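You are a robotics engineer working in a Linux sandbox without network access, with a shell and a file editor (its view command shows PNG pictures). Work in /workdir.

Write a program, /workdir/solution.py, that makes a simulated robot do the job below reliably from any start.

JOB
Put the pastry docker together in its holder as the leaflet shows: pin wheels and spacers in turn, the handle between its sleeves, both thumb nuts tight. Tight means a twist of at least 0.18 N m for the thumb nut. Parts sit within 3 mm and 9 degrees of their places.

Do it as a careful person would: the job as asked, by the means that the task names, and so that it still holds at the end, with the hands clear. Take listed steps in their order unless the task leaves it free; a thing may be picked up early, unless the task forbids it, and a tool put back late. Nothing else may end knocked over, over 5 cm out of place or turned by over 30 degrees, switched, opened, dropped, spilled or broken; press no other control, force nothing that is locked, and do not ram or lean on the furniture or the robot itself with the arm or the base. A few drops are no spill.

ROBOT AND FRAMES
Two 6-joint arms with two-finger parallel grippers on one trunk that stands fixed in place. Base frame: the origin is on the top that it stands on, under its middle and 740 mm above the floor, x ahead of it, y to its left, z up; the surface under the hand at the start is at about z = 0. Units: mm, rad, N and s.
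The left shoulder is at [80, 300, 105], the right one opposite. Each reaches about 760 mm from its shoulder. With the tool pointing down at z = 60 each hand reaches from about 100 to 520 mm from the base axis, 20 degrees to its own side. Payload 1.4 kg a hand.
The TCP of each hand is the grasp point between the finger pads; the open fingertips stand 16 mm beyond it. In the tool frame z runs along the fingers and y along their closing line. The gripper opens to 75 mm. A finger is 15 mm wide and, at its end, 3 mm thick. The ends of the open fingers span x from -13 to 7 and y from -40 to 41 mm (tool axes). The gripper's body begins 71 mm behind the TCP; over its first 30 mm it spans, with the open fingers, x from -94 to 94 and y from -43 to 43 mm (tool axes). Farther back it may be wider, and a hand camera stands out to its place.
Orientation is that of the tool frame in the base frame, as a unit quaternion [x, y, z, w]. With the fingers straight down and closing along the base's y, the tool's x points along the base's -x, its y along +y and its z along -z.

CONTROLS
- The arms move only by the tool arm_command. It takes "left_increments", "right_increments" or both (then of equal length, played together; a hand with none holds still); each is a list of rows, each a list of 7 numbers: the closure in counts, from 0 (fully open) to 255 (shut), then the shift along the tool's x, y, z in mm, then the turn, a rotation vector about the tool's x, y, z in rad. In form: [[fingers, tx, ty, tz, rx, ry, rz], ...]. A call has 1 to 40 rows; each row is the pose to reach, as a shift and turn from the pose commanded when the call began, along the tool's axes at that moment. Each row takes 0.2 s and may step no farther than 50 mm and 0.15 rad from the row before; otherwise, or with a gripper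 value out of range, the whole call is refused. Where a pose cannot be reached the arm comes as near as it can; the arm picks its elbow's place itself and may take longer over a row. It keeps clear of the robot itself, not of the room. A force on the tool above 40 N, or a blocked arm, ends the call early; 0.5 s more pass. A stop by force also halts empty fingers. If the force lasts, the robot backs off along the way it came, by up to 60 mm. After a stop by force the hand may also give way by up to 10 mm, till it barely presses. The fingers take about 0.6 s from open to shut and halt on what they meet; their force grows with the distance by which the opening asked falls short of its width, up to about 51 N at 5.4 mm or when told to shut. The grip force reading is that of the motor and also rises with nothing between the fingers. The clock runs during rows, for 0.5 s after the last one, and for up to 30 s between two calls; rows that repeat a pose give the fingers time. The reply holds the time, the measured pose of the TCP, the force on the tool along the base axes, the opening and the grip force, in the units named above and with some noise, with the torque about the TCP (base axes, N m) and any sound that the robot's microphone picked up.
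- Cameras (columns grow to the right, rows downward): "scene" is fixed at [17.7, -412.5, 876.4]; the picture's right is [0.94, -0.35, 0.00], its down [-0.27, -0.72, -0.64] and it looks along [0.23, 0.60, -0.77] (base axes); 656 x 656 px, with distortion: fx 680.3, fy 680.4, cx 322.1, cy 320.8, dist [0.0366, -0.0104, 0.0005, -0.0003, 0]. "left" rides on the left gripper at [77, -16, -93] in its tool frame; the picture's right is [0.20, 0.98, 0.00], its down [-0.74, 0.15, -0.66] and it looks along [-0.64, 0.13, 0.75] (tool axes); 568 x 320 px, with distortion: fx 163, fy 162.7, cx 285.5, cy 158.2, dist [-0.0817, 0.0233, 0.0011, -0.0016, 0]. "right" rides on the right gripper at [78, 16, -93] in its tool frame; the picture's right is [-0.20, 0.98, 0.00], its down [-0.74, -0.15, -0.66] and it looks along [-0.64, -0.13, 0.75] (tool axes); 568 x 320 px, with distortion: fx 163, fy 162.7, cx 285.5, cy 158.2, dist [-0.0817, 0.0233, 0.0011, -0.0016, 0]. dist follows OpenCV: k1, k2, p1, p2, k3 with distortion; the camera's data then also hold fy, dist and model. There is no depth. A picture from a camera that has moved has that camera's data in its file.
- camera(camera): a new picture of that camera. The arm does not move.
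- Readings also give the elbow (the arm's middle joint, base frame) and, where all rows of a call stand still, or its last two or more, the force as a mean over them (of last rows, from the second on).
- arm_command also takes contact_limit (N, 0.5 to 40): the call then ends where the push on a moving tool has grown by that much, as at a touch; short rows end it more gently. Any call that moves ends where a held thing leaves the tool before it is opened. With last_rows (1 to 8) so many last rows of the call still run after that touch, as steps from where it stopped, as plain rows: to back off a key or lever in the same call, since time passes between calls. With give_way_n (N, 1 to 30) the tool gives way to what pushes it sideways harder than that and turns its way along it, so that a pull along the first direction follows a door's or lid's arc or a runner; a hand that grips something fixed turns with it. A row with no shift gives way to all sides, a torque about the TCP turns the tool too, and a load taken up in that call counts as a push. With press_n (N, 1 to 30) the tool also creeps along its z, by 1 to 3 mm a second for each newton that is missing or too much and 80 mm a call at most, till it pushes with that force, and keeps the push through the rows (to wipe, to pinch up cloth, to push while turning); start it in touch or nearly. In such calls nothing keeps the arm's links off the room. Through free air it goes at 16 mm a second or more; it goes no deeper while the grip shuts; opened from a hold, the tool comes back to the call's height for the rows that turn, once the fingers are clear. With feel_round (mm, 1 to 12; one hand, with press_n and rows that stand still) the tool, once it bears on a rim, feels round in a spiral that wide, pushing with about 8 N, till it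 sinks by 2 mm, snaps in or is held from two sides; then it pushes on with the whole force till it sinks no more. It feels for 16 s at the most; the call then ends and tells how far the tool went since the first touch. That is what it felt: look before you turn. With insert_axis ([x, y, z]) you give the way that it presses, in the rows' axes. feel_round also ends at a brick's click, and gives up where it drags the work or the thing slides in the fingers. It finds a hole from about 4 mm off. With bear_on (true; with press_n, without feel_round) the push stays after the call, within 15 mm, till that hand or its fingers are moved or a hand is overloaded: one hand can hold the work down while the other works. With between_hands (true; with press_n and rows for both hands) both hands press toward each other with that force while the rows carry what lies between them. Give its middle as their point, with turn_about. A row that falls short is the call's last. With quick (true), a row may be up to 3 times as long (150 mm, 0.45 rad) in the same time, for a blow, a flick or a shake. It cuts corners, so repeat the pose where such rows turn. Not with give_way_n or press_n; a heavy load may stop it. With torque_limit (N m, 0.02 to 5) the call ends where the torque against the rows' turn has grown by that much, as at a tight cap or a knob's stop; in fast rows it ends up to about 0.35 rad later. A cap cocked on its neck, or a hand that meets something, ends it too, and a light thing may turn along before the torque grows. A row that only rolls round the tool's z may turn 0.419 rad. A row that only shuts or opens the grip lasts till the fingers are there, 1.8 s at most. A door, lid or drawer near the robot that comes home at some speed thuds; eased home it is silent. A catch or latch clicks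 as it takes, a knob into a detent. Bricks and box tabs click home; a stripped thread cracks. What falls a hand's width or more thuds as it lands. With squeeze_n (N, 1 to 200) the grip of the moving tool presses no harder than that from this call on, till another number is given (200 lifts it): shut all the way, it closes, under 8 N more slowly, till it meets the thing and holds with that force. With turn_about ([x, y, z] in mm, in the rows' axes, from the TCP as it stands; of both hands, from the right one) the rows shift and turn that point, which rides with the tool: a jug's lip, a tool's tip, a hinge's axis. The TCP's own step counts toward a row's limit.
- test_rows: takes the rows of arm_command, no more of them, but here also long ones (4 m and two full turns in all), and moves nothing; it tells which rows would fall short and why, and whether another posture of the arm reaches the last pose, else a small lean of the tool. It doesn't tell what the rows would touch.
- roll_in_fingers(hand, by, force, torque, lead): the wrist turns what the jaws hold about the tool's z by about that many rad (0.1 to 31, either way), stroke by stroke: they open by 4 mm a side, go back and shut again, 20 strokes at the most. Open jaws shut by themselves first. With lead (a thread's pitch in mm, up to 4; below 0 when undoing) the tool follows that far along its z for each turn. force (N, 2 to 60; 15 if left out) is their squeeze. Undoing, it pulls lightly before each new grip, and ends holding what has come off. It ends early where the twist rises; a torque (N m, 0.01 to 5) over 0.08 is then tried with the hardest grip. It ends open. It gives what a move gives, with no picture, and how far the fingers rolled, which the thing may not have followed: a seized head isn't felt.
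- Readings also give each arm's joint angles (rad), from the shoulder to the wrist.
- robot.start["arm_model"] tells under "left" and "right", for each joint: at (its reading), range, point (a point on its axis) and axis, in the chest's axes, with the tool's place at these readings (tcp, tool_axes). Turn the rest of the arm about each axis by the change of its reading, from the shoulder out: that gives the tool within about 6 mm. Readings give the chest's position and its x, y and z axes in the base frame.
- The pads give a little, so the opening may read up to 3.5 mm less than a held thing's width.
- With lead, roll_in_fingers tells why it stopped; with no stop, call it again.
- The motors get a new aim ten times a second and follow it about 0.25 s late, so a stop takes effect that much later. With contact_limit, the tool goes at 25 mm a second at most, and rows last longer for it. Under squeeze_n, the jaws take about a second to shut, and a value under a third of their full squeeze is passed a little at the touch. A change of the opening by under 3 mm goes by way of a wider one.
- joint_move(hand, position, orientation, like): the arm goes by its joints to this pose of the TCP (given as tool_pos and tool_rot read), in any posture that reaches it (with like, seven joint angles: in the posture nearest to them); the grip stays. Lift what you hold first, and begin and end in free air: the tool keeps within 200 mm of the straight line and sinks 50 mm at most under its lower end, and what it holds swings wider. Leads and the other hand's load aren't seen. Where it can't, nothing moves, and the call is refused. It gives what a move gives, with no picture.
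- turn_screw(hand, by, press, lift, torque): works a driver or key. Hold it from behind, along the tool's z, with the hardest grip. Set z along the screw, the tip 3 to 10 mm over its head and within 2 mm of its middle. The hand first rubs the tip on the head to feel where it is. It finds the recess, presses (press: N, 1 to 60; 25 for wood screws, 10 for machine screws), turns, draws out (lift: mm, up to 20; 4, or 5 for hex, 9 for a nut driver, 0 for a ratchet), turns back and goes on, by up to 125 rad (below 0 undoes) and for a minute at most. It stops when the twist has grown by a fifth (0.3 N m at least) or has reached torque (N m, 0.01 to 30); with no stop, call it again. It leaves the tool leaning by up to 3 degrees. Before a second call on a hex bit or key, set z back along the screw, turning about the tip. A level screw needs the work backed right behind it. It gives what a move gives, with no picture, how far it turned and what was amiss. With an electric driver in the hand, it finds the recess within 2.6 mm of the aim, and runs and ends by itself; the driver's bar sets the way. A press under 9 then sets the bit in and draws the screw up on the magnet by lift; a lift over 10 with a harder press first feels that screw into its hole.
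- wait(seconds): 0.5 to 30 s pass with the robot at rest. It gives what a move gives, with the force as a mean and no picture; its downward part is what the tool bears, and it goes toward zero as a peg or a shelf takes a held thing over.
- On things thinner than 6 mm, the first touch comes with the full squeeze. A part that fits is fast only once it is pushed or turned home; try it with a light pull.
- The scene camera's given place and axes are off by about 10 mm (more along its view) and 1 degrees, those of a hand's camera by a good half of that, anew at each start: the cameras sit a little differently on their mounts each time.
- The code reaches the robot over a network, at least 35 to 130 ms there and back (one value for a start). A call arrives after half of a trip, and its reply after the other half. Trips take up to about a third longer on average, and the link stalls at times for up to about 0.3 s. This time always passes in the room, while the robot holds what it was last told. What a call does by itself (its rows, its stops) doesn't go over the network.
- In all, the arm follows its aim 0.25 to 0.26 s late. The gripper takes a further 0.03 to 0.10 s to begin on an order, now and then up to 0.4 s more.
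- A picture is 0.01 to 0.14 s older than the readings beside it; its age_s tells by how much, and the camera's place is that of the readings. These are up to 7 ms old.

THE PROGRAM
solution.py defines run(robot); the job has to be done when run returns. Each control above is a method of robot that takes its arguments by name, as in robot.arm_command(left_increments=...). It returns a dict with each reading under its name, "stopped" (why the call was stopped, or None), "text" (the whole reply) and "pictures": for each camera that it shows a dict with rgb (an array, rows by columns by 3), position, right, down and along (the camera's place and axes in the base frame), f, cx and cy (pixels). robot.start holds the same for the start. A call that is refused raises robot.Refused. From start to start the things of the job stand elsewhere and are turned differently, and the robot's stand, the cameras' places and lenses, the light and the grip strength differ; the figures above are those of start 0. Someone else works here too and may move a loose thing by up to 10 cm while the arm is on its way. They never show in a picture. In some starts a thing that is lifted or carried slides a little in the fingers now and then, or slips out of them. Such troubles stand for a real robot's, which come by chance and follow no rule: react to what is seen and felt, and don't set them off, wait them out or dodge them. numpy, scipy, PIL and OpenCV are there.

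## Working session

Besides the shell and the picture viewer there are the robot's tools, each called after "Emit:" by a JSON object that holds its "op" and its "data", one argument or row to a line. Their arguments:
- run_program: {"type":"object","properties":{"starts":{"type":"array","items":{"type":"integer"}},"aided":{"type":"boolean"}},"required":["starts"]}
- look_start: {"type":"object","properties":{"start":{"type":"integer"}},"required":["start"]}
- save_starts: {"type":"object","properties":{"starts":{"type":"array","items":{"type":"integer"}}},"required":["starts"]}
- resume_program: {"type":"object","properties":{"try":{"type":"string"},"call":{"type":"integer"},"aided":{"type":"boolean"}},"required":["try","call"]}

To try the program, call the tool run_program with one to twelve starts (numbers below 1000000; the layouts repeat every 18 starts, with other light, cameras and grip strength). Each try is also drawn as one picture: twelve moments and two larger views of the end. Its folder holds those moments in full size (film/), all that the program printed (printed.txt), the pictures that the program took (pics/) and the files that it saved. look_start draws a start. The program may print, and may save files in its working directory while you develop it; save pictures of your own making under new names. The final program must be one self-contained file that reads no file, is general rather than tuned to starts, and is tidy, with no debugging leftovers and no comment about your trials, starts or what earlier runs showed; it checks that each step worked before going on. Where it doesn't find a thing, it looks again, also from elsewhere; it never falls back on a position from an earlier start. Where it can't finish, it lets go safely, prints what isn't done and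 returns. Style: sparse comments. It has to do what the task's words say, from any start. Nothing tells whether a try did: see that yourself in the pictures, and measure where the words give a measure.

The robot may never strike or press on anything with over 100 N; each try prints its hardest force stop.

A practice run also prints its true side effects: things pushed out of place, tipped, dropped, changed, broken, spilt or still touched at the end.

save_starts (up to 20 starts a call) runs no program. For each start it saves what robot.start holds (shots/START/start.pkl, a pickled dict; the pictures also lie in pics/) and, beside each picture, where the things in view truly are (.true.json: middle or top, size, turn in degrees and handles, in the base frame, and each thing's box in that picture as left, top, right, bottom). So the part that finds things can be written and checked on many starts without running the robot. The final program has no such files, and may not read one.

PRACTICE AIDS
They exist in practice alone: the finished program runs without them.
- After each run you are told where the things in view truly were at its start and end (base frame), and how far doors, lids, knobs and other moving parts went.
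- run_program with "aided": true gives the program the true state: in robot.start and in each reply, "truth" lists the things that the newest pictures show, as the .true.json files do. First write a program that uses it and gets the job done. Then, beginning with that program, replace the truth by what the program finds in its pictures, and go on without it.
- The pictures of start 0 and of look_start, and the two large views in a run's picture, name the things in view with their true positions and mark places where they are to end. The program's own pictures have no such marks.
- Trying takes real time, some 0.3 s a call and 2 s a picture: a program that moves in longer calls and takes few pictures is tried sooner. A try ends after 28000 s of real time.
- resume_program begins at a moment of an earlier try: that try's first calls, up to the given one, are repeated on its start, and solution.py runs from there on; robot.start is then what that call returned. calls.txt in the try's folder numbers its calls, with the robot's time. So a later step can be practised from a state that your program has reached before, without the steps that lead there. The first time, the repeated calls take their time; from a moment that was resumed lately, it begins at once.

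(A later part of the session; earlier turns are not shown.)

Emit:
{"op": "run_program", "data": {
  "starts": [29,30,31,32,33,34,38,39,40,41,42,45]
}}

```text
start 29: the program ran to its end; ended at 1230 s after 786 calls; force stops 0; side effects: none; picture: runs/034_start29/film.png
truly, at the start (base frame, mm): docker frame middle [427.0, -134.0, 24.0], turned 165.0 degrees; pin wheel middle [233.0, 311.0, 7.0], turned 83.0 degrees; spacer ring middle [148.0, 118.0, 6.0], turned 76.0 degrees; pin wheel middle [211.0, 401.0, 7.0], turned 118.0 degrees; spacer ring middle [206.0, 202.0, 6.0], turned 29.0 degrees; pin wheel middle [204.0, 507.0, 7.0], turned 172.0 degrees; spacer ring middle [394.0, 539.0, 6.0], turned 120.0 degrees; pin wheel middle [452.0, 447.0, 7.0], turned -156.0 degrees; spacer ring middle [369.0, 293.0, 6.0], turned -159.0 degrees; pin wheel middle [353.0, 399.0, 7.0], turned -173.0 degrees; long sleeve middle [385.0, 100.0, 24.0], turned 90.0 degrees; long sleeve middle [385.0, 151.0, 24.0], turned 121.0 degrees; docker handle middle [161.0, -88.0, 12.0], turned 137.0 degrees; cheek plate middle [468.0, 205.0, 16.0], turned -87.0 degrees; thumb nut middle [338.0, 84.0, 7.0], turned 21.0 degrees; thumb nut middle [273.0, 47.0, 7.0], turned 81.0 degrees
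truly, at the end (base frame, mm): docker frame middle [281.0, 170.0, 86.0], turned -91.0 degrees; pin wheel middle [281.0, 198.0, 113.0], turned 21.0 degrees; spacer ring middle [281.0, 198.0, 100.0], turned 132.0 degrees; pin wheel middle [281.0, 198.0, 139.0], turned 21.0 degrees; spacer ring middle [281.0, 198.0, 126.0], turned 31.0 degrees; pin wheel middle [281.0, 198.0, 88.0], turned 81.0 degrees; spacer ring middle [281.0, 198.0, 75.0], turned 76.0 degrees; pin wheel middle [282.0, 198.0, 36.0], turned -162.0 degrees; spacer ring middle [282.0, 198.0, 49.0], turned -162.0 degrees; pin wheel middle [281.0, 198.0, 62.0], turned -173.0 degrees; long sleeve middle [280.0, 142.0, 124.0], turned 91.0 degrees; long sleeve middle [280.0, 141.0, 51.0], turned 143.0 degrees; docker handle middle [280.0, 83.0, 85.0], turned -91.0 degrees; cheek plate middle [281.0, 171.0, 151.0], turned -91.0 degrees; thumb nut middle [281.0, 142.0, 161.0], turned 12.0 degrees; thumb nut middle [281.0, 198.0, 161.0], turned 112.0 degrees
done 16 [786 1230s] cpu 141 heard [(181, ' thud')]
[112 201s] SETBACK the handle was missed < pick<make_room<prepare<work<run<run<run<<module
[408 632s] SETBACK the handle is gone from its place < pick<fetch<advance<mount<work<run<r

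start 30: the program ran to its end; ended at 1148 s after 789 calls; force stops 0; side effects: none; picture: runs/034_start30/film.png
truly, at the start (base frame, mm): docker frame middle [437.0, -329.0, 24.0], turned -180.0 degrees; pin wheel middle [263.0, 105.0, 7.0], turned 105.0 degrees; spacer ring middle [152.0, 52.0, 6.0], turned 36.0 degrees; pin wheel middle [263.0, 195.0, 7.0], turned 113.0 degrees; spacer ring middle [212.0, -23.0, 6.0], turned -69.0 degrees; pin wheel middle [183.0, 323.0, 7.0], turned 122.0 degrees; spacer ring middle [122.0, 122.0, 6.0], turned 68.0 degrees; pin wheel middle [378.0, 257.0, 7.0], turned 82.0 degrees; spacer ring middle [452.0, 134.0, 6.0], turned 170.0 degrees; pin wheel middle [361.0, 157.0, 7.0], turned -180.0 degrees; long sleeve middle [379.0, -50.0, 24.0], turned 80.0 degrees; long sleeve middle [460.0, -166.0, 24.0], turned 17.0 degrees; docker handle middle [281.0, -251.0, 12.0], turned 95.0 degrees; cheek plate middle [372.0, 32.0, 16.0], turned -110.0 degrees; thumb nut middle [450.0, -94.0, 7.0], turned 72.0 degrees; thumb nut middle [328.0, -75.0, 7.0], turned 128.0 degrees
truly, at the end (base frame, mm): docker frame middle [281.0, -30.0, 86.0], turned -91.0 degrees; pin wheel middle [281.0, -2.0, 36.0], turned 99.0 degrees; pin wheel middle [282.0, -2.0, 62.0], turned 112.0 degrees; spacer ring middle [281.0, -2.0, 126.0], turned -66.0 degrees; pin wheel middle [281.0, -2.0, 139.0], turned 24.0 degrees; spacer ring middle [281.0, -3.0, 100.0], turned 69.0 degrees; pin wheel middle [281.0, -3.0, 113.0], turned 24.0 degrees; pin wheel middle [282.0, -3.0, 88.0], turned 142.0 degrees; long sleeve middle [281.0, -57.0, 51.0], turned 102.0 degrees; long sleeve middle [281.0, -58.0, 124.0], turned 25.0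 degrees; docker handle middle [280.0, -117.0, 85.0], turned -91.0 degrees; cheek plate middle [281.0, -31.0, 151.0], turned -91.0 degrees; thumb nut middle [281.0, -2.0, 161.0], turned 56.0 degrees; thumb nut middle [281.0, -58.0, 161.0], turned -148.0 degrees; cube tin middle [241.0, -500.0, 28.0], turned -93.0 degrees; cube tin middle [341.0, -500.0, 28.0], turned -88.0 degrees
done 16 [789 1148s] cpu 120 heard []

start 31: the program ran to its end; ended at 1205 s after 840 calls; force stops 0; side effects: none; picture: runs/034_start31/film.png
truly, at the start (base frame, mm): docker frame middle [445.0, -336.0, 24.0], turned 173.0 degrees; pin wheel middle [174.0, 58.0, 7.0], turned 55.0 degrees; spacer ring middle [389.0, -58.0, 6.0], turned 23.0 degrees; pin wheel middle [161.0, 222.0, 7.0], turned 128.0 degrees; spacer ring middle [433.0, -186.0, 6.0], turned -130.0 degrees; pin wheel middle [261.0, 168.0, 7.0], turned 127.0 degrees; spacer ring middle [212.0, -77.0, 6.0], turned 167.0 degrees; pin wheel middle [441.0, 227.0, 7.0], turned 136.0 degrees; spacer ring middle [451.0, 300.0, 6.0], turned -160.0 degrees; pin wheel middle [350.0, 156.0, 7.0], turned -158.0 degrees; long sleeve middle [438.0, 4.0, 24.0], turned 93.0 degrees; long sleeve middle [487.0, -93.0, 24.0], turned 95.0 degrees; docker handle middle [282.0, -271.0, 12.0], turned -102.0 degrees; cheek plate middle [367.0, 44.0, 16.0], turned -106.0 degrees; thumb nut middle [275.0, -163.0, 7.0], turned 98.0 degrees; thumb nut middle [379.0, -216.0, 7.0], turned 19.0 degrees
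truly, at the end (base frame, mm): docker frame middle [281.0, -30.0, 86.0], turned -91.0 degrees; pin wheel middle [281.0, -2.0, 62.0], turned 51.0 degrees; pin wheel middle [282.0, -2.0, 139.0], turned 151.0 degrees; pin wheel middle [282.0, -2.0, 88.0], turned 126.0 degrees; pin wheel middle [281.0, -2.0, 113.0], turned 126.0 degrees; pin wheel middle [282.0, -2.0, 36.0], turned -160.0 degrees; long sleeve middle [280.0, -58.0, 51.0], turned 91.0 degrees; long sleeve middle [280.0, -58.0, 124.0], turned 93.0 degrees; docker handle middle [279.0, -117.0, 85.0], turned -91.0 degrees; cheek plate middle [281.0, -30.0, 151.0], turned -90.0 degrees; thumb nut middle [281.0, -58.0, 161.0], turned 85.0 degrees; thumb nut middle [281.0, -2.0, 161.0], turned 59.0 degrees; cube tin middle [241.0, -500.0, 28.0], turned -93.0 degrees; cube tin middle [341.0, -500.0, 28.0], turned -88.0 degrees; cube tin middle [241.0, -595.0, 28.0], turned -86.0 degrees; cube tin middle [341.0, -595.0, 28.0], turned -95.0 degrees
done 16 [840 1205s] cpu 133 heard []
[358 512s] SETBACK there is no room at the wheel < pick<fetch<advance<mount<work<run<run<r
[364 524s] SETBACK there is no room at the wheel < pick<fetch<advance<mount<work<run<run<r
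[370 534s] SETBACK there is no room at the wheel < pick<fetch<advance<mount<work<run<run<r
[376 546s] SETBACK there is no room at the wheel < pick<fetch<advance<mount<work<run<run<r

start 32: the program ran to its end; ended at 2586 s after 1810 calls; force stops 1, the hardest at 40 N; side effects: none; picture: runs/034_start32/film.png
truly, at the start (base frame, mm): docker frame middle [377.0, -295.0, 24.0], turned -180.0 degrees; pin wheel middle [184.0, 182.0, 7.0], turned 97.0 degrees; spacer ring middle [590.0, 279.0, 6.0], turned 171.0 degrees; pin wheel middle [266.0, 250.0, 7.0], turned 116.0 degrees; spacer ring middle [215.0, 78.0, 6.0], turned 134.0 degrees; pin wheel middle [157.0, 343.0, 7.0], turned 115.0 degrees; spacer ring middle [378.0, 450.0, 6.0], turned 54.0 degrees; pin wheel middle [296.0, 344.0, 7.0], turned -158.0 degrees; spacer ring middle [542.0, 330.0, 6.0], turned 129.0 degrees; pin wheel middle [412.0, 229.0, 7.0], turned -152.0 degrees; long sleeve middle [440.0, -10.0, 24.0], turned 90.0 degrees; long sleeve middle [435.0, -163.0, 24.0], turned -156.0 degrees; docker handle middle [273.0, -131.0, 12.0], turned -51.0 degrees; cheek plate middle [371.0, 51.0, 16.0], turned -91.0 degrees; thumb nut middle [381.0, -106.0, 7.0], turned 5.0 degrees; thumb nut middle [449.0, -77.0, 7.0], turned 73.0 degrees
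truly, at the end (base frame, mm): docker frame middle [281.0, 20.0, 86.0], turned -89.0 degrees; pin wheel middle [281.0, 48.0, 36.0], turned 98.0 degrees; spacer ring middle [280.0, 48.0, 100.0], turned 125.0 degrees; pin wheel middle [281.0, 48.0, 62.0], turned 113.0 degrees; spacer ring middle [281.0, 48.0, 49.0], turned 131.0 degrees; pin wheel middle [280.0, 48.0, 139.0], turned 112.0 degrees; spacer ring middle [280.0, 48.0, 126.0], turned -52.0 degrees; pin wheel middle [280.0, 48.0, 113.0], turned 145.0 degrees; pin wheel middle [280.0, 48.0, 88.0], turned -157.0 degrees; long sleeve middle [281.0, -8.0, 51.0], turned 94.0 degrees; long sleeve middle [435.0, -163.0, 24.0], turned -156.0 degrees; docker handle middle [228.0, -135.0, 12.0], turned -45.0 degrees; cheek plate middle [371.0, 51.0, 16.0], turned -91.0 degrees; thumb nut middle [381.0, -106.0, 7.0], turned 5.0 degrees; thumb nut middle [449.0, -77.0, 7.0], turned 73.0 degrees; cube tin middle [241.0, -450.0, 28.0], turned -93.0 degrees
Stopped: the handle would not go on.
Not fitted: handle, sleeve, plate, nut, nut
done 11 [1810 2586s] cpu 352 heard []
[1437 2042s] SETBACK the handle would not go on < insert<fit_part<advance<mount<work<run<r
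[1552 2189s] SETBACK the handle would not go on < insert<fit_part<advance<mount<work<run<r
[1682 2384s] SETBACK the handle would not go on < insert<fit_part<advance<mount<work<run<r
[1798 2530s] SETBACK the handle would not go on < insert<fit_part<advance<mount<work<run<r

start 33: the program ran to its end; ended at 1491 s after 734 calls; force stops 0; side effects: none; picture: runs/034_start33/film.png
truly, at the start (base frame, mm): docker frame middle [419.0, -164.0, 24.0], turned 180.0 degrees; pin wheel middle [205.0, 229.0, 7.0], turned 94.0 degrees; spacer ring middle [348.0, 251.0, 6.0], turned 99.0 degrees; pin wheel middle [266.0, 336.0, 7.0], turned 102.0 degrees; spacer ring middle [338.0, 154.0, 6.0], turned -81.0 degrees; spacer ring middle [434.0, 330.0, 6.0], turned 38.0 degrees; pin wheel middle [419.0, 454.0, 7.0], turned 152.0 degrees; spacer ring middle [127.0, 351.0, 6.0], turned -111.0 degrees; pin wheel middle [350.0, 314.0, 7.0], turned 180.0 degrees; long sleeve middle [443.0, 91.0, 24.0], turned 78.0 degrees; long sleeve middle [436.0, 14.0, 24.0], turned 66.0 degrees; docker handle middle [266.0, -43.0, 12.0], turned -75.0 degrees; cheek plate middle [446.0, 211.0, 16.0], turned -122.0 degrees; thumb nut middle [352.0, 82.0, 7.0], turned -46.0 degrees; thumb nut middle [255.0, 68.0, 7.0], turned 53.0 degrees; cube tin middle [341.0, -300.0, 28.0], turned -88.0 degrees
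truly, at the end (base frame, mm): docker frame middle [281.0, 170.0, 86.0], turned -89.0 degrees; pin wheel middle [205.0, 229.0, 7.0], turned 94.0 degrees; pin wheel middle [280.0, 198.0, 62.0], turned 55.0 degrees; pin wheel middle [281.0, 198.0, 114.0], turned 143.0 degrees; pin wheel middle [280.0, 198.0, 36.0], turned 97.0 degrees; spacer ring middle [127.0, 351.0, 6.0], turned -111.0 degrees; pin wheel middle [281.0, 198.0, 88.0], turned 164.0 degrees; long sleeve middle [443.0, 91.0, 24.0], turned 78.0 degrees; long sleeve middle [436.0, 14.0, 24.0], turned 66.0 degrees; docker handle middle [266.0, -43.0, 12.0], turned -75.0 degrees; cheek plate middle [446.0, 211.0, 16.0], turned -122.0 degrees; thumb nut middle [352.0, 82.0, 7.0], turned -46.0 degrees; thumb nut middle [357.0, 0.0, 7.0], turned 59.0 degrees; cube tin middle [241.0, -300.0, 28.0], turned -93.0 degrees; cube tin middle [241.0, -395.0, 28.0], turned -86.0 degrees; cube tin middle [341.0, -300.0, 28.0], turned -88.0 degrees
Stopped: the spacer is gone from its place.
Not fitted: spacer, wheel, sleeve, handle, sleeve, plate, nut, nut
done 8 [734 1491s] cpu 515 heard []
[617 1222s] SETBACK the spacer is gone from its place < pick<fetch<advance<mount<work<run<
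[647 1293s] SETBACK the spacer is gone from its place < pick<fetch<advance<mount<work<run<
[677 1370s] SETBACK the spacer is gone from its place < pick<fetch<advance<mount<work<run<
[707 1442s] SETBACK the spacer is gone from its place < pick<fetch<advance<mount<work<run<

start 34: the program ran to its end; ended at 688 s after 468 calls; force stops 1, the hardest at 50 N; side effects: none; picture: runs/034_start34/film.png
truly, at the start (base frame, mm): docker frame middle [371.0, -255.0, 24.0], turned 151.0 degrees; pin wheel middle [180.0, 102.0, 7.0], turned 100.0 degrees; spacer ring middle [452.0, 334.0, 6.0], turned 8.0 degrees; pin wheel middle [251.0, 206.0, 7.0], turned 133.0 degrees; spacer ring middle [292.0, 361.0, 6.0], turned 34.0 degrees; pin wheel middle [212.0, 397.0, 7.0], turned 122.0 degrees; spacer ring middle [430.0, 157.0, 6.0], turned 39.0 degrees; pin wheel middle [365.0, 378.0, 7.0], turned -170.0 degrees; spacer ring middle [78.0, 73.0, 6.0], turned 156.0 degrees; pin wheel middle [371.0, 243.0, 7.0], turned -148.0 degrees; long sleeve middle [444.0, -16.0, 24.0], turned 84.0 degrees; long sleeve middle [472.0, 27.0, 24.0], turned 103.0 degrees; docker handle middle [234.0, -116.0, 12.0], turned -67.0 degrees; cheek plate middle [352.0, 69.0, 16.0], turned -61.0 degrees; thumb nut middle [335.0, -20.0, 7.0], turned 83.0 degrees; thumb nut middle [325.0, -106.0, 7.0], turned 149.0 degrees
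truly, at the end (base frame, mm): docker frame middle [281.0, 70.0, 86.0], turned -90.0 degrees; pin wheel middle [282.0, 98.0, 113.0], turned 97.0 degrees; spacer ring middle [282.0, 98.0, 100.0], turned 9.0 degrees; pin wheel middle [281.0, 98.0, 36.0], turned 121.0 degrees; pin wheel middle [281.0, 98.0, 139.0], turned 22.0 degrees; pin wheel middle [282.0, 98.0, 62.0], turned 129.0 degrees; spacer ring middle [282.0, 98.0, 126.0], turned -101.0 degrees; pin wheel middle [282.0, 98.0, 88.0], turned -146.0 degrees; long sleeve middle [281.0, 42.0, 51.0], turned 95.0 degrees; long sleeve middle [472.0, 27.0, 24.0], turned 103.0 degrees; docker handle middle [304.0, -28.0, 14.0], turned -122.0 degrees; cheek plate middle [357.0, 73.0, 16.0], turned -56.0 degrees; thumb nut middle [173.0, -4.0, 7.0], turned 75.0 degrees; thumb nut middle [325.0, -106.0, 7.0], turned 149.0 degrees; small drying board middle [353.0, 69.0, 7.0], turned -60.0 degrees; leaflet middle [612.0, -14.0, 133.0], turned -87.0 degrees
Traceback (most recent call last):
  File "solution.py", line 2106, in run
    try: _run(robot)
         ~~~~^^^^^^^
  File "solution.py", line 1986, in run
    job.work()
    ~~~~~~~~^^
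  File "solution.py", line 1974, in work
    self.mount(place)
    ~~~~~~~~~~^^^^^^^
  File "solution.py", line 2054, in g
    r = f(*a, **k)
  File "solution.py", line 1952, in mount
    self.confirm(place)
    ~~~~~~~~~~~~^^^^^^^
  File "solution.py", line 2054, in g
    r = f(*a, **k)
  File "solution.py", line 1818, in confirm
    if table.search(part.kind, part.middle, least=0.5):
       ~~~~~~~~~~~~^^^^^^^^^^^^^^^^^^^^^^^^^^^^^^^^^^^
  File "solution.py", line 2053, in g
    m = before(*a, **k) if before else None
        ~~~~~~^^^^^^^^^
TypeError: <lambda>() got an unexpected keyword argument 'least'
done 11 [468 688s] cpu 108 heard []
[419 609s] SETBACK the hand was held up: stopped in row 7 (right hand): the force on the t
[423 613s] SETBACK the handle is held awkwardly < seat_pose<line_up<insert<fit_part<advanc

start 38: the program ran to its end; ended at 1395 s after 881 calls; force stops 2, the hardest at 47 N; side effects: none; picture: runs/034_start38/film.png
truly, at the start (base frame, mm): docker frame middle [354.0, -154.0, 24.0], turned -178.0 degrees; pin wheel middle [156.0, 242.0, 7.0], turned 61.0 degrees; spacer ring middle [313.0, 567.0, 6.0], turned -87.0 degrees; pin wheel middle [250.0, 318.0, 7.0], turned 128.0 degrees; spacer ring middle [121.0, 590.0, 6.0], turned -57.0 degrees; pin wheel middle [262.0, 439.0, 7.0], turned 152.0 degrees; spacer ring middle [166.0, 467.0, 6.0], turned -80.0 degrees; pin wheel middle [344.0, 495.0, 7.0], turned -178.0 degrees; spacer ring middle [454.0, 350.0, 6.0], turned 63.0 degrees; pin wheel middle [390.0, 354.0, 7.0], turned -168.0 degrees; long sleeve middle [342.0, 205.0, 24.0], turned 115.0 degrees; long sleeve middle [446.0, 146.0, 24.0], turned 67.0 degrees; docker handle middle [125.0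, 6.0, 12.0], turned 89.0 degrees; cheek plate middle [416.0, 225.0, 16.0], turned -116.0 degrees; thumb nut middle [261.0, 35.0, 7.0], turned 37.0 degrees; thumb nut middle [340.0, 60.0, 7.0], turned 122.0 degrees
truly, at the end (base frame, mm): docker frame middle [281.0, 170.0, 86.0], turned -91.0 degrees; pin wheel middle [281.0, 197.0, 139.0], turned -11.0 degrees; spacer ring middle [281.0, 197.0, 100.0], turned -162.0 degrees; pin wheel middle [282.0, 197.0, 113.0], turned 68.0 degrees; pin wheel middle [282.0, 197.0, 88.0], turned 96.0 degrees; spacer ring middle [282.0, 197.0, 126.0], turned -157.0 degrees; pin wheel middle [282.0, 198.0, 62.0], turned 124.0 degrees; pin wheel middle [282.0, 198.0, 36.0], turned -173.0 degrees; long sleeve middle [280.0, 142.0, 124.0], turned -132.0 degrees; long sleeve middle [280.0, 142.0, 51.0], turned 89.0 degrees; docker handle middle [280.0, 83.0, 85.0], turned -91.0 degrees; cheek plate middle [281.0, 171.0, 151.0], turned 89.0 degrees; thumb nut middle [281.0, 198.0, 161.0], turned 117.0 degrees; thumb nut middle [281.0, 142.0, 161.0], turned -118.0 degrees; cube tin middle [241.0, -300.0, 28.0], turned -93.0 degrees; cube tin middle [241.0, -395.0, 28.0], turned -86.0 degrees
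done 16 [881 1395s] cpu 166 heard [(203, ' thud')]
[475 732s] SETBACK the handle is held awkwardly < seat_pose<line_up<insert<fit_part<advanc
[486 757s] SETBACK something is in the way < set_down<empty_hands<mount<work<run<run<run<<
[486 757s] SETBACK the handle is held awkwardly < seat_pose<line_up<insert<fit_part<advanc
[488 759s] SETBACK the handle is held awkwardly < seat_pose<line_up<insert<fit_part<advanc

start 39: the program ran to its end; ended at 1307 s after 909 calls; force stops 0; side effects: none; picture: runs/034_start39/film.png
truly, at the start (base frame, mm): docker frame middle [439.0, -248.0, 24.0], turned 165.0 degrees; pin wheel middle [196.0, 187.0, 7.0], turned 120.0 degrees; spacer ring middle [448.0, 2.0, 6.0], turned -85.0 degrees; pin wheel middle [264.0, 292.0, 7.0], turned 128.0 degrees; pin wheel middle [290.0, 427.0, 7.0], turned 141.0 degrees; spacer ring middle [337.0, 158.0, 6.0], turned 144.0 degrees; pin wheel middle [369.0, 341.0, 7.0], turned -175.0 degrees; spacer ring middle [396.0, 448.0, 6.0], turned -56.0 degrees; pin wheel middle [369.0, 266.0, 7.0], turned -6.0 degrees; long sleeve middle [386.0, -5.0, 24.0], turned 90.0 degrees; long sleeve middle [490.0, -1.0, 24.0], turned 106.0 degrees; docker handle middle [266.0, -112.0, 12.0], turned -99.0 degrees; cheek plate middle [420.0, 105.0, 16.0], turned -76.0 degrees; thumb nut middle [374.0, -52.0, 7.0], turned 113.0 degrees; thumb nut middle [445.0, -55.0, 7.0], turned 83.0 degrees; drying board middle [437.0, -255.0, 10.0], turned -105.0 degrees
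truly, at the end (base frame, mm): docker frame middle [281.0, 70.0, 86.0], turned -91.0 degrees; pin wheel middle [281.0, 98.0, 36.0], turned 129.0 degrees; pin wheel middle [281.0, 98.0, 88.0], turned 66.0 degrees; spacer ring middle [282.0, 99.0, 126.0], turned -1.0 degrees; pin wheel middle [281.0, 98.0, 62.0], turned 67.0 degrees; spacer ring middle [282.0, 98.0, 100.0], turned 21.0 degrees; pin wheel middle [282.0, 99.0, 113.0], turned 100.0 degrees; pin wheel middle [282.0, 99.0, 139.0], turned -11.0 degrees; long sleeve middle [280.0, 42.0, 124.0], turned 91.0 degrees; long sleeve middle [281.0, 42.0, 51.0], turned 105.0 degrees; docker handle middle [279.0, -17.0, 85.0], turned -91.0 degrees; cheek plate middle [281.0, 70.0, 151.0], turned -91.0 degrees; thumb nut middle [280.0, 42.0, 161.0], turned 142.0 degrees; thumb nut middle [282.0, 98.0, 161.0], turned 86.0 degrees; cube tin middle [241.0, -400.0, 28.0], turned -93.0 degrees; cube tin middle [341.0, -400.0, 28.0], turned -88.0 degrees
done 16 [909 1307s] cpu 140 heard []
[534 757s] SETBACK the plate would not go on < insert<fit_part<advance<mount<work<run<run<

start 40: the program ran to its end; ended at 1268 s after 882 calls; force stops 1, the hardest at 50 N; side effects: none; picture: runs/034_start40/film.png
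truly, at the start (base frame, mm): docker frame middle [449.0, -230.0, 24.0], turned 180.0 degrees; pin wheel middle [211.0, 111.0, 7.0], turned 128.0 degrees; spacer ring middle [463.0, 191.0, 6.0], turned 156.0 degrees; pin wheel middle [160.0, 254.0, 7.0], turned -20.0 degrees; spacer ring middle [378.0, 79.0, 6.0], turned -65.0 degrees; pin wheel middle [189.0, 421.0, 7.0], turned 137.0 degrees; spacer ring middle [330.0, 463.0, 6.0], turned -124.0 degrees; pin wheel middle [247.0, 304.0, 7.0], turned 158.0 degrees; spacer ring middle [470.0, 374.0, 6.0], turned -82.0 degrees; pin wheel middle [405.0, 279.0, 7.0], turned 161.0 degrees; long sleeve middle [380.0, 19.0, 24.0], turned 14.0 degrees; long sleeve middle [414.0, -98.0, 24.0], turned 103.0 degrees; docker handle middle [163.0, -154.0, 12.0], turned -17.0 degrees; cheek plate middle [445.0, 88.0, 16.0], turned -73.0 degrees; thumb nut middle [292.0, -46.0, 7.0], turned -142.0 degrees; thumb nut middle [306.0, -164.0, 7.0], turned 103.0 degrees
truly, at the end (base frame, mm): docker frame middle [281.0, 70.0, 86.0], turned -91.0 degrees; pin wheel middle [281.0, 98.0, 113.0], turned 126.0 degrees; spacer ring middle [281.0, 98.0, 49.0], turned 155.0 degrees; pin wheel middle [281.0, 98.0, 139.0], turned -68.0 degrees; spacer ring middle [281.0, 98.0, 126.0], turned -65.0 degrees; pin wheel middle [281.0, 98.0, 62.0], turned 22.0 degrees; spacer ring middle [281.0, 98.0, 100.0], turned 144.0 degrees; pin wheel middle [281.0, 98.0, 88.0], turned 79.0 degrees; pin wheel middle [282.0, 99.0, 36.0], turned 157.0 degrees; long sleeve middle [281.0, 42.0, 124.0], turned 3.0 degrees; long sleeve middle [280.0, 42.0, 51.0], turned 94.0 degrees; docker handle middle [280.0, -17.0, 85.0], turned -91.0 degrees; cheek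 plate middle [281.0, 71.0, 151.0], turned -91.0 degrees; thumb nut middle [281.0, 98.0, 161.0], turned -79.0 degrees; thumb nut middle [281.0, 42.0, 161.0], turned 139.0 degrees; cube tin middle [241.0, -400.0, 28.0], turned -93.0 degrees
done 16 [882 1268s] cpu 134 heard []
[440 628s] SETBACK the hand was held up: stopped in row 7 (right hand): the force on the t
[444 632s] SETBACK the handle is held awkwardly < seat_pose<line_up<insert<fit_part<advanc

start 41: the program ran to its end; ended at 680 s after 455 calls; force stops 1, the hardest at 40 N; side effects: none; picture: runs/034_start41/film.png
truly, at the start (base frame, mm): docker frame middle [413.0, 75.0, 24.0], turned -175.0 degrees; pin wheel middle [241.0, 498.0, 7.0], turned 87.0 degrees; spacer ring middle [82.0, 690.0, 6.0], turned 23.0 degrees; pin wheel middle [239.0, 595.0, 7.0], turned 108.0 degrees; spacer ring middle [383.0, 506.0, 6.0], turned -49.0 degrees; pin wheel middle [285.0, 726.0, 7.0], turned 173.0 degrees; spacer ring middle [151.0, 575.0, 6.0], turned 113.0 degrees; pin wheel middle [442.0, 609.0, 7.0], turned 152.0 degrees; spacer ring middle [248.0, 801.0, 6.0], turned 89.0 degrees; pin wheel middle [451.0, 471.0, 7.0], turned -163.0 degrees; long sleeve middle [407.0, 290.0, 24.0], turned 27.0 degrees; long sleeve middle [434.0, 192.0, 24.0], turned 102.0 degrees; docker handle middle [182.0, 191.0, 12.0], turned -74.0 degrees; cheek plate middle [399.0, 375.0, 16.0], turned -70.0 degrees; thumb nut middle [269.0, 172.0, 7.0], turned 77.0 degrees; cocoa dough coil middle [376.0, -345.0, 22.0], turned -130.0 degrees
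truly, at the end (base frame, mm): docker frame middle [281.0, 370.0, 86.0], turned -90.0 degrees; pin wheel middle [281.0, 399.0, 88.0], turned 81.0 degrees; spacer ring middle [281.0, 399.0, 75.0], turned -37.0 degrees; pin wheel middle [281.0, 398.0, 139.0], turned 113.0 degrees; spacer ring middle [281.0, 398.0, 126.0], turned -53.0 degrees; pin wheel middle [281.0, 398.0, 113.0], turned 172.0 degrees; spacer ring middle [282.0, 398.0, 49.0], turned 67.0 degrees; pin wheel middle [282.0, 398.0, 36.0], turned 157.0 degrees; spacer ring middle [281.0, 398.0, 100.0], turned 51.0 degrees; pin wheel middle [281.0, 398.0, 62.0], turned -160.0 degrees; long sleeve middle [281.0, 343.0, 51.0], turned 54.0 degrees; long sleeve middle [436.0, 191.0, 24.0], turned 102.0 degrees; docker handle middle [351.0, 264.0, 12.0], turned -102.0 degrees; cheek plate middle [400.0, 375.0, 16.0], turned -69.0 degrees; thumb nut middle [413.0, 200.0, 7.0], turned 98.0 degrees; thumb nut middle [269.0, 172.0, 7.0], turned 77.0 degrees
Traceback (most recent call last):
  File "solution.py", line 2106, in run
    try: _run(robot)
         ~~~~^^^^^^^
  File "solution.py", line 1986, in run
    job.work()
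    ~~~~~~~~^^
  File "solution.py", line 1974, in work
    self.mount(place)
    ~~~~~~~~~~^^^^^^^
  File "solution.py", line 2054, in g
    r = f(*a, **k)
  File "solution.py", line 1952, in mount
    self.confirm(place)
    ~~~~~~~~~~~~^^^^^^^
  File "solution.py", line 2054, in g
    r = f(*a, **k)
  File "solution.py", line 1818, in confirm
    if table.search(part.kind, part.middle, least=0.5):
       ~~~~~~~~~~~~^^^^^^^^^^^^^^^^^^^^^^^^^^^^^^^^^^^
  File "solution.py", line 2053, in g
    m = before(*a, **k) if before else None
        ~~~~~~^^^^^^^^^
TypeError: <lambda>() got an unexpected keyword argument 'least'
done 11 [455 679s] cpu 121 heard []

start 42: the program ran to its end; ended at 742 s after 367 calls; force stops 0; side effects: none; picture: runs/034_start42/film.png
truly, at the start (base frame, mm): docker frame middle [442.0, -253.0, 24.0], turned 172.0 degrees; pin wheel middle [266.0, 187.0, 7.0], turned 110.0 degrees; pin wheel middle [139.0, 180.0, 7.0], turned 127.0 degrees; spacer ring middle [363.0, 355.0, 6.0], turned 23.0 degrees; pin wheel middle [266.0, 363.0, 7.0], turned 161.0 degrees; spacer ring middle [155.0, 437.0, 6.0], turned 40.0 degrees; pin wheel middle [436.0, 336.0, 7.0], turned 169.0 degrees; spacer ring middle [332.0, 171.0, 6.0], turned 22.0 degrees; pin wheel middle [362.0, 242.0, 7.0], turned 176.0 degrees; long sleeve middle [430.0, 9.0, 24.0], turned 98.0 degrees; long sleeve middle [371.0, 12.0, 24.0], turned 125.0 degrees; docker handle middle [290.0, -240.0, 12.0], turned -159.0 degrees; cheek plate middle [403.0, 150.0, 16.0], turned -96.0 degrees; thumb nut middle [380.0, -54.0, 7.0], turned 100.0 degrees; thumb nut middle [365.0, -127.0, 7.0], turned 125.0 degrees; drying board middle [441.0, -260.0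, 10.0], turned -98.0 degrees
truly, at the end (base frame, mm): docker frame middle [281.0, 70.0, 86.0], turned -89.0 degrees; pin wheel middle [280.0, 98.0, 88.0], turned 114.0 degrees; spacer ring middle [121.0, 362.0, 6.0], turned -100.0 degrees; pin wheel middle [139.0, 180.0, 7.0], turned 127.0 degrees; spacer ring middle [281.0, 98.0, 49.0], turned -52.0 degrees; pin wheel middle [281.0, 98.0, 62.0], turned 83.0 degrees; pin wheel middle [281.0, 98.0, 36.0], turned 113.0 degrees; spacer ring middle [280.0, 98.0, 75.0], turned 24.0 degrees; pin wheel middle [281.0, 99.0, 114.0], turned 146.0 degrees; long sleeve middle [430.0, 9.0, 24.0], turned 98.0 degrees; long sleeve middle [371.0, 12.0, 24.0], turned 125.0 degrees; docker handle middle [290.0, -240.0, 12.0], turned -159.0 degrees; cheek plate middle [403.0, 150.0, 16.0], turned -96.0 degrees; thumb nut middle [380.0, -54.0, 7.0], turned 100.0 degrees; thumb nut middle [365.0, -127.0, 7.0], turned 125.0 degrees; cube tin middle [241.0, -400.0, 28.0], turned -93.0 degrees
Stopped: there is no room at the spacer.
Not fitted: spacer, wheel, sleeve, handle, sleeve, plate, nut, nut
done 8 [367 742s] cpu 289 heard []
[350 665s] SETBACK no way was found to take the spacer < fetch<advance<mount<work<run<run<
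[355 685s] SETBACK there is no room at the spacer < pick<fetch<advance<mount<work<run<run<
[360 706s] SETBACK there is no room at the spacer < pick<fetch<advance<mount<work<run<run<
[365 736s] SETBACK there is no room at the spacer < pick<fetch<advance<mount<work<run<run<

start 45: the program ran to its end; ended at 1172 s after 795 calls; force stops 0; side effects: none; picture: runs/034_start45/film.png
truly, at the start (base frame, mm): docker frame middle [387.0, -327.0, 24.0], turned 176.0 degrees; pin wheel middle [175.0, 9.0, 7.0], turned 96.0 degrees; spacer ring middle [355.0, 31.0, 6.0], turned 149.0 degrees; pin wheel middle [249.0, 106.0, 7.0], turned 131.0 degrees; spacer ring middle [351.0, 348.0, 6.0], turned 99.0 degrees; pin wheel middle [243.0, 256.0, 7.0], turned 143.0 degrees; spacer ring middle [467.0, 228.0, 6.0], turned 177.0 degrees; pin wheel middle [350.0, 250.0, 7.0], turned 140.0 degrees; spacer ring middle [138.0, 126.0, 6.0], turned -134.0 degrees; pin wheel middle [364.0, 139.0, 7.0], turned -143.0 degrees; long sleeve middle [355.0, -53.0, 24.0], turned -15.0 degrees; long sleeve middle [482.0, -121.0, 24.0], turned 62.0 degrees; docker handle middle [175.0, -352.0, 12.0], turned -91.0 degrees; cheek plate middle [428.0, 33.0, 16.0], turned -76.0 degrees; thumb nut middle [342.0, -159.0, 7.0], turned 83.0 degrees; thumb nut middle [243.0, -214.0, 7.0], turned 71.0 degrees
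truly, at the end (base frame, mm): docker frame middle [281.0, -30.0, 86.0], turned -91.0 degrees; pin wheel middle [282.0, -2.0, 139.0], turned 99.0 degrees; pin wheel middle [282.0, -2.0, 113.0], turned 126.0 degrees; pin wheel middle [281.0, -2.0, 88.0], turned 66.0 degrees; spacer ring middle [282.0, -2.0, 100.0], turned 179.0 degrees; pin wheel middle [281.0, -2.0, 62.0], turned 89.0 degrees; spacer ring middle [282.0, -2.0, 126.0], turned -126.0 degrees; pin wheel middle [282.0, -2.0, 36.0], turned -145.0 degrees; long sleeve middle [281.0, -58.0, 124.0], turned 40.0 degrees; long sleeve middle [281.0, -58.0, 51.0], turned 65.0 degrees; docker handle middle [280.0, -117.0, 85.0], turned -91.0 degrees; cheek plate middle [281.0, -31.0, 151.0], turned -91.0 degrees; thumb nut middle [281.0, -2.0, 161.0], turned 134.0 degrees; thumb nut middle [281.0, -58.0, 161.0], turned 68.0 degrees; cube tin middle [241.0, -500.0, 28.0], turned -93.0 degrees; cube tin middle [241.0, -595.0, 28.0], turned -86.0 degrees
done 16 [795 1172s] cpu 131 heard []
```

```bash
cd /workdir; sed -i 's/lambda T, k, near, v=(): say(.SEARCH., k, near), lambda r, m, T, \*a:/lambda T, k, near, v=(), least=0: say("SEARCH", k, near), lambda r, m, T, *a, **kw:/' dev/tracing.py; for s in 34 40 41; do echo "-- $s"; sed -n '/=== step 11/,/=== step 12/p' runs/034_start$s/trace.txt | head -26 | cut -c1-170; done
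```

```text
-- 34
[392 572s] === step 11 handle
[392 572s] pick handle [ 237.5 -110.2   12.3] right tilt 35
[395 577s]   look r[35, -7, 31, -30, 34, 78] fix [0.  0.5 0.8] n7  frame [-0.   0.5  0. ] [-0.   0.   0.3]
[395 577s]   refind handle True 0.95 [-0.7  0.9  0. ]
[404 586s]   picked w21.9
[407 591s]   look r[45, 6, -5, -25, 25, 42] fix [0.9 0.3 0.1] n3 load handle 0.92 d[ 2.8  0.3 -1.1] [ 0. -0.  0.] w21.9 frame [-0.2  0.2  0. ] [-0.   0.  -0.1]
[412 595s]   approach [0 0] [-0.4  0.6]
[415 602s]   sink 92.1 -> 72.6 (aim 68.0) (4,) [-0.1  0.6] n3 rz 166.3 F [-2.7 -4.7  2.2] w21.9
[418 607s]   sink 72.6 -> 65.2 (aim 68.0) (5, (1.2, 2, 3)) [-0.9 -0.4] n3 rz 158.9 F [-1.4 -3.3  6. ] w21.9
[419 609s] SETBACK the hand was held up: stopped in row 7 (right hand): the force on the tool passed its limit at 50 N (the readings are from after the stop); the command
[423 613s]   look r[45, 5, -1, -31, 26, 41] fix [ 0.9 -0.2 -0.2] n3 load handle 0.51 d[ -4.4  -0.7 -26.5] [ 0. 34. -1.] w22.1
[423 613s] SETBACK the handle is held awkwardly < seat_pose<line_up<insert<fit_part<advance<mount<work<run<run<run<<modu
[425 615s] set_down handle [260.  -76.    0.1]
[428 621s]   look r[46, 6, 16, -20, 2, 45] fix [-0.1  0.   0.6] n4 load handle 0.48 d[ 0.2 -0.3 -3.1] [ 0.  2. -0.] w22.1
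[435 639s]   sink 66.6 -> 4.9 (aim -1.0) (3,) [-1.7 -1.8] n7 rz 29.9 F [ 0.1 -0.2  4.2] w22.1
[437 641s] pick handle [ 258.5 -136.1   12.3] right tilt 35
[440 645s]   look r[28, -14, 37, -40, 30, 58] fix [0.6 0.5 0.8] n7  frame [-0.   0.4  0. ] [-0.1  0.  -0.9]
[440 645s]   refind handle True 0.57 [-8.7  2.1  0. ]
[447 653s]   picked w22.0
[450 657s]   look r[45, 6, -4, -26, 25, 41] fix [0.8 0.3 0.2] n2 load handle 0.63 d[ 3.6 -0.4 -3.7] [-0.  1. -0.] w22.0
[451 658s]   approach [0 0] [ 0.3 -0. ]
[453 663s]   sink 93.2 -> 63.6 (aim 68.0) (4,) [5.6 2.6] n2 rz 155.6 F [2.5 2.  2. ] w22.0
[454 665s]   lowered [11.4  3.9  7.6]
[455 666s]   enter handle
[458 669s]   look r[46, 8, -7, -24, 24, 40] fix [0.3 1.  0.6] n5  frame [ 0.4 -0.7 -0.2] [-0.2  0.2  0.4]
[461 674s]   look r[68, 2, 1, -23, -25, 90] fix [-0.5  0.7  1.6] n6  frame [ 0.2 -0.5 -0. ] [0.1 0.1 0.1]
-- 40
[411 581s] === step 11 handle
[411 581s] pick handle [ 156.9 -151.9   12.3] right tilt 20
[416 594s]   look r[53, -17, 37, -13, 18, 113] fix [ 0.1 -0.8 -0.6] n1 
[416 594s]   refind handle True 0.87 [-1.4  0.5  0. ]
[424 602s]   picked w21.7
[427 607s]   look r[52, 17, -22, -12, 12, 39] fix [ 0.2  0.2 -0.5] n4 load handle 0.89 d[-1.6 -0.2 -1.9] [ 0.  0. -0.] w21.8 frame [0.  1.7 0. ] [0.  0.  0.6]
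[432 612s]   approach [0 0] [-0. -0.]
[434 616s]   sink 92.1 -> 75.7 (aim 68.0) (4,) [-0.6  0.2] n2 rz 171.2 F [ 0.6 -0.1  6.9] w21.8
[439 626s]   sink 75.7 -> 67.0 (aim 68.0) (5, (1.2, 2, 3)) [-1.6  1.3] n5 rz 162.4 F [0.8 0.1 9.4] w22.4
[440 628s] SETBACK the hand was held up: stopped in row 7 (right hand): the force on the tool passed its limit at 50 N (the readings are from after the stop); the command
[444 632s]   look r[51, 16, -18, -16, 14, 40] fix [-0.2 -0.1  0.3] n5 load handle 0.75 d[ 17.8  -0.2 -33.5] [-0. 41. -0.] w22.4
[444 632s] SETBACK the handle is held awkwardly < seat_pose<line_up<insert<fit_part<advance<mount<work<run<run<run<<modu
[446 634s] set_down handle [256.7 -86.7   0.1]
[449 641s]   look r[35, 9, 21, -27, 20, -78] fix [0.2 0.5 0.9] n6 load handle 0.80 d[ 0.1 -0.1 -0.3] [ 0.  0. -0.] w22.4 frame [-0.8  0.  -0. ] [-0.4 -0.2  0.2]
[454 653s]   sink 64.1 -> 1.4 (aim -1.0) (3,) [ 2.  -0.2] n5 rz 17.0 F [-0.1 -1.3  5.3] w22.4
[456 655s] pick handle [217.6 -43.1  12.3] right tilt 20
[459 658s]   look r[58, 10, 11, -16, -20, -103] fix [ 0.5  1.  -0.3] n7  frame [-0.7 -0.4 -0.1] [ 0.2 -0.6  1.4]
[459 658s]   refind handle True 0.87 [ 1.  -2.3 -0. ]
[466 666s]   picked w21.9
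[469 673s]   look r[52, 18, -23, -10, 11, 40] fix [ 0.6  0.2 -0.6] n4 load handle 0.89 d[ 1.   0.5 -1.9] [ 0. -0.  0.] w21.9 frame [-0.  2.  0.] [0.  0.  0.5]
[474 678s]   approach [0 0] [0.1 0.1]
[476 682s]   sink 93.8 -> 65.5 (aim 68.0) (4,) [-1.4 -0.6] n2 rz 160.8 F [0.9 2.9 0.7] w21.9
[477 684s]   lowered [-0.3 -0.6  3.8]
[478 685s]   enter handle
[481 688s]   look r[51, 17, -23, -11, 12, 40] fix [ 0.1 -0.  -0.3] n6  frame [-0.3  1.2  0.1] [ 0.3 -0.2  0.5]
[481 688s]   confirm handle 0.92
-- 41
[424 632s] === step 11 handle
[424 632s] pick handle [176.8 192.6  12.2] left tilt 29
[427 637s]   look l[-71, 0, 30, -18, 25, 3] fix [-0.7 -1.1  0. ] n7  frame [0.6 0.6 0. ] [-0.1  0.   0.8]
[427 637s]   refind handle True 0.81 [-1.1  1.9 -0. ]
[435 645s]   picked w23.9
[438 650s]   look l[-39, -18, 20, -12, 28, -49] fix [-1.  -0.  -0.3] n3 load handle 0.68 d[ 1.  -5.5 -2.6] [-2. -0.  2.] w23.8 frame [-0.6  0.6  0. ] [ 0.  0. -0.]
[439 652s]   approach [0 0] [-0.3 -0.1]
[441 656s]   sink 93.1 -> 64.5 (aim 68.0) (4,) [ 2.2 -0.4] n2 rz 164.9 F [ 1.3 -3.3  3.4] w23.4
[442 658s]   lowered [16.3  9.2 21.9]
[443 659s]   enter handle
[446 662s]   look l[-39, -21, 22, -14, 28, -53] fix [-1.  -0.2 -0.3] n7  frame [-0.7  0.7 -0. ] [ 0.2  0.1 -0.2]
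[449 669s]   look l[0, -17, 21, -18, 1, 70] fix [0.2 0.5 0.3] n6  frame [-0.6  0.4  0.2] [-0.2 -0.3  0.8]
[452 673s]   look l[20, -14, 13, -24, -30, 80] fix [-0.5  0.9  0.5] n6 
[455 679s]   look l[-35, -20, 29, -14, 0, 1] fix [-0.6  0.8  0.7] n6  frame [-0.4  0.3  0.2] [-0.4 -0.3 -0.2]
```

```bash
cd /workdir; for s in 32 38; do echo "-- $s"; sed -n '/=== step 11/,/=== step 12/p' runs/034_start$s/trace.txt | head -32 | cut -c1-170; done; for s in 29 30 31 39 45; do sed -n '/=== step 11/,/=== step 12/p' runs/034_start$s/trace.txt | grep "pick handle\|load" | head -3 | cut -c1-150; done
```

```text
-- 32
[389 578s] === step 11 handle
[389 578s] pick handle [ 261.3 -136.7   12.3] right tilt 20
[392 584s]   look r[38, -2, 23, -24, 19, 85] fix [-0.3 -0.5 -0.1] n6  frame [ 0.1  0.1 -0. ] [-0.   0.  -0.5]
[392 584s]   refind handle True 0.92 [-0.2  0.4  0. ]
[397 589s] SETBACK the handle was missed < pick<fetch<advance<mount<work<run<run<run<<module><_run_code<_run_modu
[399 592s] pick handle [ 261.1 -136.4   12.3] right tilt 20
[402 595s]   look r[38, -2, 23, -24, 20, 85] fix [-0.2 -0.4  0. ] n6  frame [-0.3 -0.1  0.1] [ 0.1 -0.   0.3]
[402 595s]   refind handle False 0.21 [0. 0. 0.]
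[402 595s] SETBACK the handle is gone from its place < pick<fetch<advance<mount<work<run<run<run<<module><_run_code<_run_modu
[403 596s] SEARCH handle [ 261.1 -136.4   12.3]
[407 604s]   look r[10, -14, 13, -23, 30, -80] fix [-0.1  0.  -0.4] n8  frame [-0.3  0.1  0. ] [ 0.2  0.1 -0.2]
[410 610s]   look r[35, -19, 29, -14, 0, -1] fix [-0.8 -0.1 -0.4] n5 
[410 610s] FOUND True handle [ 223.1 -169.9   12. ] [ 0. -1.  0.] 0.92
[410 610s] pick handle [ 223.1 -169.9   12. ] left tilt 24
[415 625s]   look l[-66, 40, -31, -32, -11, 2] fix [ 1.1 -0.5  2. ] n5 
[415 625s]   refind handle True 0.82 [-0. -0.  0.]
[424 634s]   picked w22.6
[427 640s]   look l[-85, 6, 31, -103, 63, -63] fix [-1.2 -0.6 -0.2] n5 load handle 0.59 d[-2.1  1.3  2.1] [ 0. -0. -3.] w22.6
[432 645s]   approach [0 0] [0.  0.4]
[434 650s]   sink 93.0 -> 88.8 (aim 68.0) (4,) [0.4 0.8] n2 rz 189.9 F [-0.6 -2.8  6.5] w22.6
[437 653s]   look l[-85, 8, 31, -102, 66, -61] fix [-1.4 -0.6 -0.6] n5 load handle 0.59 d[-0.1  0.  -0.4] [0. 0. 1.] w22.6
[442 657s]   approach [3 0] [0.8 0. ]
[444 663s]   sink 94.3 -> 89.6 (aim 68.0) (4,) [ 0.9 -0.3] n2 rz 190.6 F [-1.2  0.7  5.9] w22.6
[447 665s]   look l[-84, 8, 32, -104, 65, -62] fix [-1.5 -0.7 -0.5] n5 load handle 0.55 d[0.2 0.1 0.3] [ 0. -0.  1.] w22.6
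[452 670s]   approach [-3  0] [0.2 0.3]
[454 675s]   sink 93.0 -> 89.0 (aim 68.0) (4,) [0.8 0.3] n2 rz 190.1 F [-0.4  0.4  4. ] w22.6
[457 677s]   look l[-85, 8, 31, -104, 65, -62] fix [-1.5 -0.7 -0.7] n5 load handle 0.62 d[-0.3 -0.  -0.2] [-0.  0.  1.] w22.6
[462 682s]   approach [0 0] [-0.4  0.2]
[464 688s]   sink 93.4 -> 89.3 (aim 68.0) (4,) [ 0.4 -0.1] n2 rz 190.4 F [0.7 0.1 5.8] w22.6
[467 690s]   look l[-84, 7, 33, -105, 63, -63] fix [-1.6 -0.9 -0.5] n5 load handle 0.56 d[0.3 0.2 0.2] [ 0.  0. -0.] w22.6
[472 695s]   approach [6 0] [-0.2  0.6]
[474 700s]   sink 92.4 -> 88.8 (aim 68.0) (4,) [0.4 0.7] n2 rz 190.5 F [ 0.1 -0.2  5.6] w22.6
-- 38
[444 686s] === step 11 handle
[444 686s] pick handle [259.6 -45.2  12.3] right tilt 35
[448 694s]   look r[53, -8, 35, -65, -4, -7] fix [0.7 1.5 0.5] n9  frame [-0.3 -0.1  0.1] [ 1.2 -0.1 -0.8]
[448 694s]   refind handle True 0.98 [0.4 0.4 0. ]
[455 702s]   picked w21.9
[458 706s]   look r[58, 19, -21, -33, 16, 26] fix [1.2 0.6 0.8] n5 load handle 0.88 d[ 2.4 -0.4 -2.2] [-0. -0. -0.] w21.9 frame [-0.3 -0.1  0. ] [-0.  -0.   0.5]
[463 711s]   approach [0 0] [-0.3 -0.2]
[466 718s]   sink 93.0 -> 73.6 (aim 68.0) (4,) [-1.2 -0.1] n3 rz 177.8 F [2.9 1.3 6.1] w21.9
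[470 726s]   sink 73.6 -> 67.7 (aim 68.0) (5, (1.2, 2, 3)) [-1.5 -0.2] n4 rz 172.0 F [-1.9 -6.2  3.1] w21.9
[471 728s] SETBACK the hand was held up: stopped in row 8 (right hand): the force on the tool passed its limit at 47 N (the readings are from after the stop); the command
[475 732s]   look r[57, 18, -17, -38, 21, 28] fix [ 1.3  0.6 -0.5] n4 load handle 0.53 d[ -2.1  -0.2 -25.7] [-0. 34.  0.] w21.9
[475 732s] SETBACK the handle is held awkwardly < seat_pose<line_up<insert<fit_part<advance<mount<work<run<run<run<<modu
[477 734s] set_down handle [301.7 -41.7   0.1]
[480 741s]   look r[48, 19, 0, -22, -1, -93] fix [1.5 1.  0.4] n3 load handle 0.67 d[-0.6 -0.4 -8.1] [-0.  6. -0.] w21.9
[486 757s]   sink 67.8 -> 8.0 (aim -1.0) (3,) [-2.2  4.4] n6 rz 31.4 F [-0.1  0.9  3.8] w21.9
[486 757s] SETBACK something is in the way < set_down<empty_hands<mount<work<run<run<run<<module><_run_code<_run_mo
[486 757s] SETBACK the handle is held awkwardly < seat_pose<line_up<insert<fit_part<advance<mount<work<run<run<run<<modu
[488 759s] SETBACK the handle is held awkwardly < seat_pose<line_up<insert<fit_part<advance<mount<work<run<run<run<<modu
[490 761s] set_down handle [215.  -76.    0.1]
[493 770s]   look r[56, 4, 20, -23, -2, 33] fix [0.  0.2 1.1] n1 load handle 0.85 d[ 0.2  1.  -6.2] [-0.  3.  1.] w21.9
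[500 786s]   sink 67.7 -> 3.8 (aim -1.0) (3,) [ 0.  -2.7] n7 rz 21.1 F [-0.2 -1.5  2.8] w21.9
[502 789s] pick handle [ 214.9 -137.7   12.3] right tilt 22
[505 792s]   look r[52, -22, 41, -43, 4, 38] fix [1.1 1.7 0.2] n4  frame [-0.  0.  0.] [-0.1 -0.  -0. ]
[505 792s]   refind handle True 0.91 [0.  0.7 0. ]
[512 800s]   picked w21.9
[515 805s]   look r[64, 31, -43, -15, 0, 27] fix [0.7 1.3 0.8] n5 load handle 0.88 d[ 1.9 -0.3 -1.9] [-0.  0. -1.] w21.9 frame [-0.3 -0.7  0. ] [-0.1 -0.  -0.2]
[520 809s]   approach [0 0] [-0.4  0.3]
[521 812s]   sink 92.9 -> 65.2 (aim 68.0) (4,) [-0.8 -1.2] n1 rz 170.0 F [-2.5 -4.8 -3.1] w21.9
[522 814s]   lowered [ 0.7 -2.6  5.2]
[523 815s]   enter handle
[526 818s]   look r[65, 32, -46, -13, 0, 27] fix [1.1 0.6 0.5] n7  frame [-0.5 -0.9  0. ] [-0.6 -0.  -0.5]
[526 818s]   confirm handle 0.88
[404 618s] pick handle [165.9 -86.7  12.2] right tilt 5
[415 643s] pick handle [ 104.9 -154.8   12.2] left tilt 25
[433 674s]   look l[-57, -3, 4, -20, 18, -39] fix [-0.2 -0.7 -0.7] n6 load handle 0.71 d[ 0.8  3.3 -0.3] [-0.  0. -1.] w22.5 frame [ 0.2  0.5 -0. ] [0
[404 588s] pick handle [ 284.7 -246.9   12.2] right tilt 20
[419 612s]   look r[37, 1, -3, -9, 16, 47] fix [ 0.5 -1.4 -0.2] n5 load handle 0.82 d[ 0.4  0.9 -1.7] [0. 0. 1.] w22.2 frame [ 0.7  0.1 -0.1] [-0.3  0
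[423 612s] pick handle [ 287.2 -275.    12.3] right tilt 35
[438 630s]   look r[29, -4, 5, -17, 31, 54] fix [ 0.2 -0.1 -0.6] n3 load handle 0.87 d[ 0.2 -0.5 -0.7] [-0.  0.  0.] w22.1 frame [ 0.1  0.4 -0. ] [ 0.
[362 540s] pick handle [ 258.4 -115.8   12.3] right tilt 20
[377 563s]   look r[52, 15, -20, -14, 14, 39] fix [ 0.7  0.9 -0.4] n7 load handle 0.84 d[ 1.5 -0.6 -2. ] [0. 0. 0.] w22.0 frame [ 0.1 -0.  -0. ] [-0.1
[405 596s] pick handle [ 192.3 -342.5   12.2] right tilt 18
[418 615s]   look r[23, -14, 16, -14, 9, -107] fix [-0.3  1.4  0.4] n5 load handle 0.91 d[-2.3  0.7 -2.9] [-0.  1. -0.] w23.6
```

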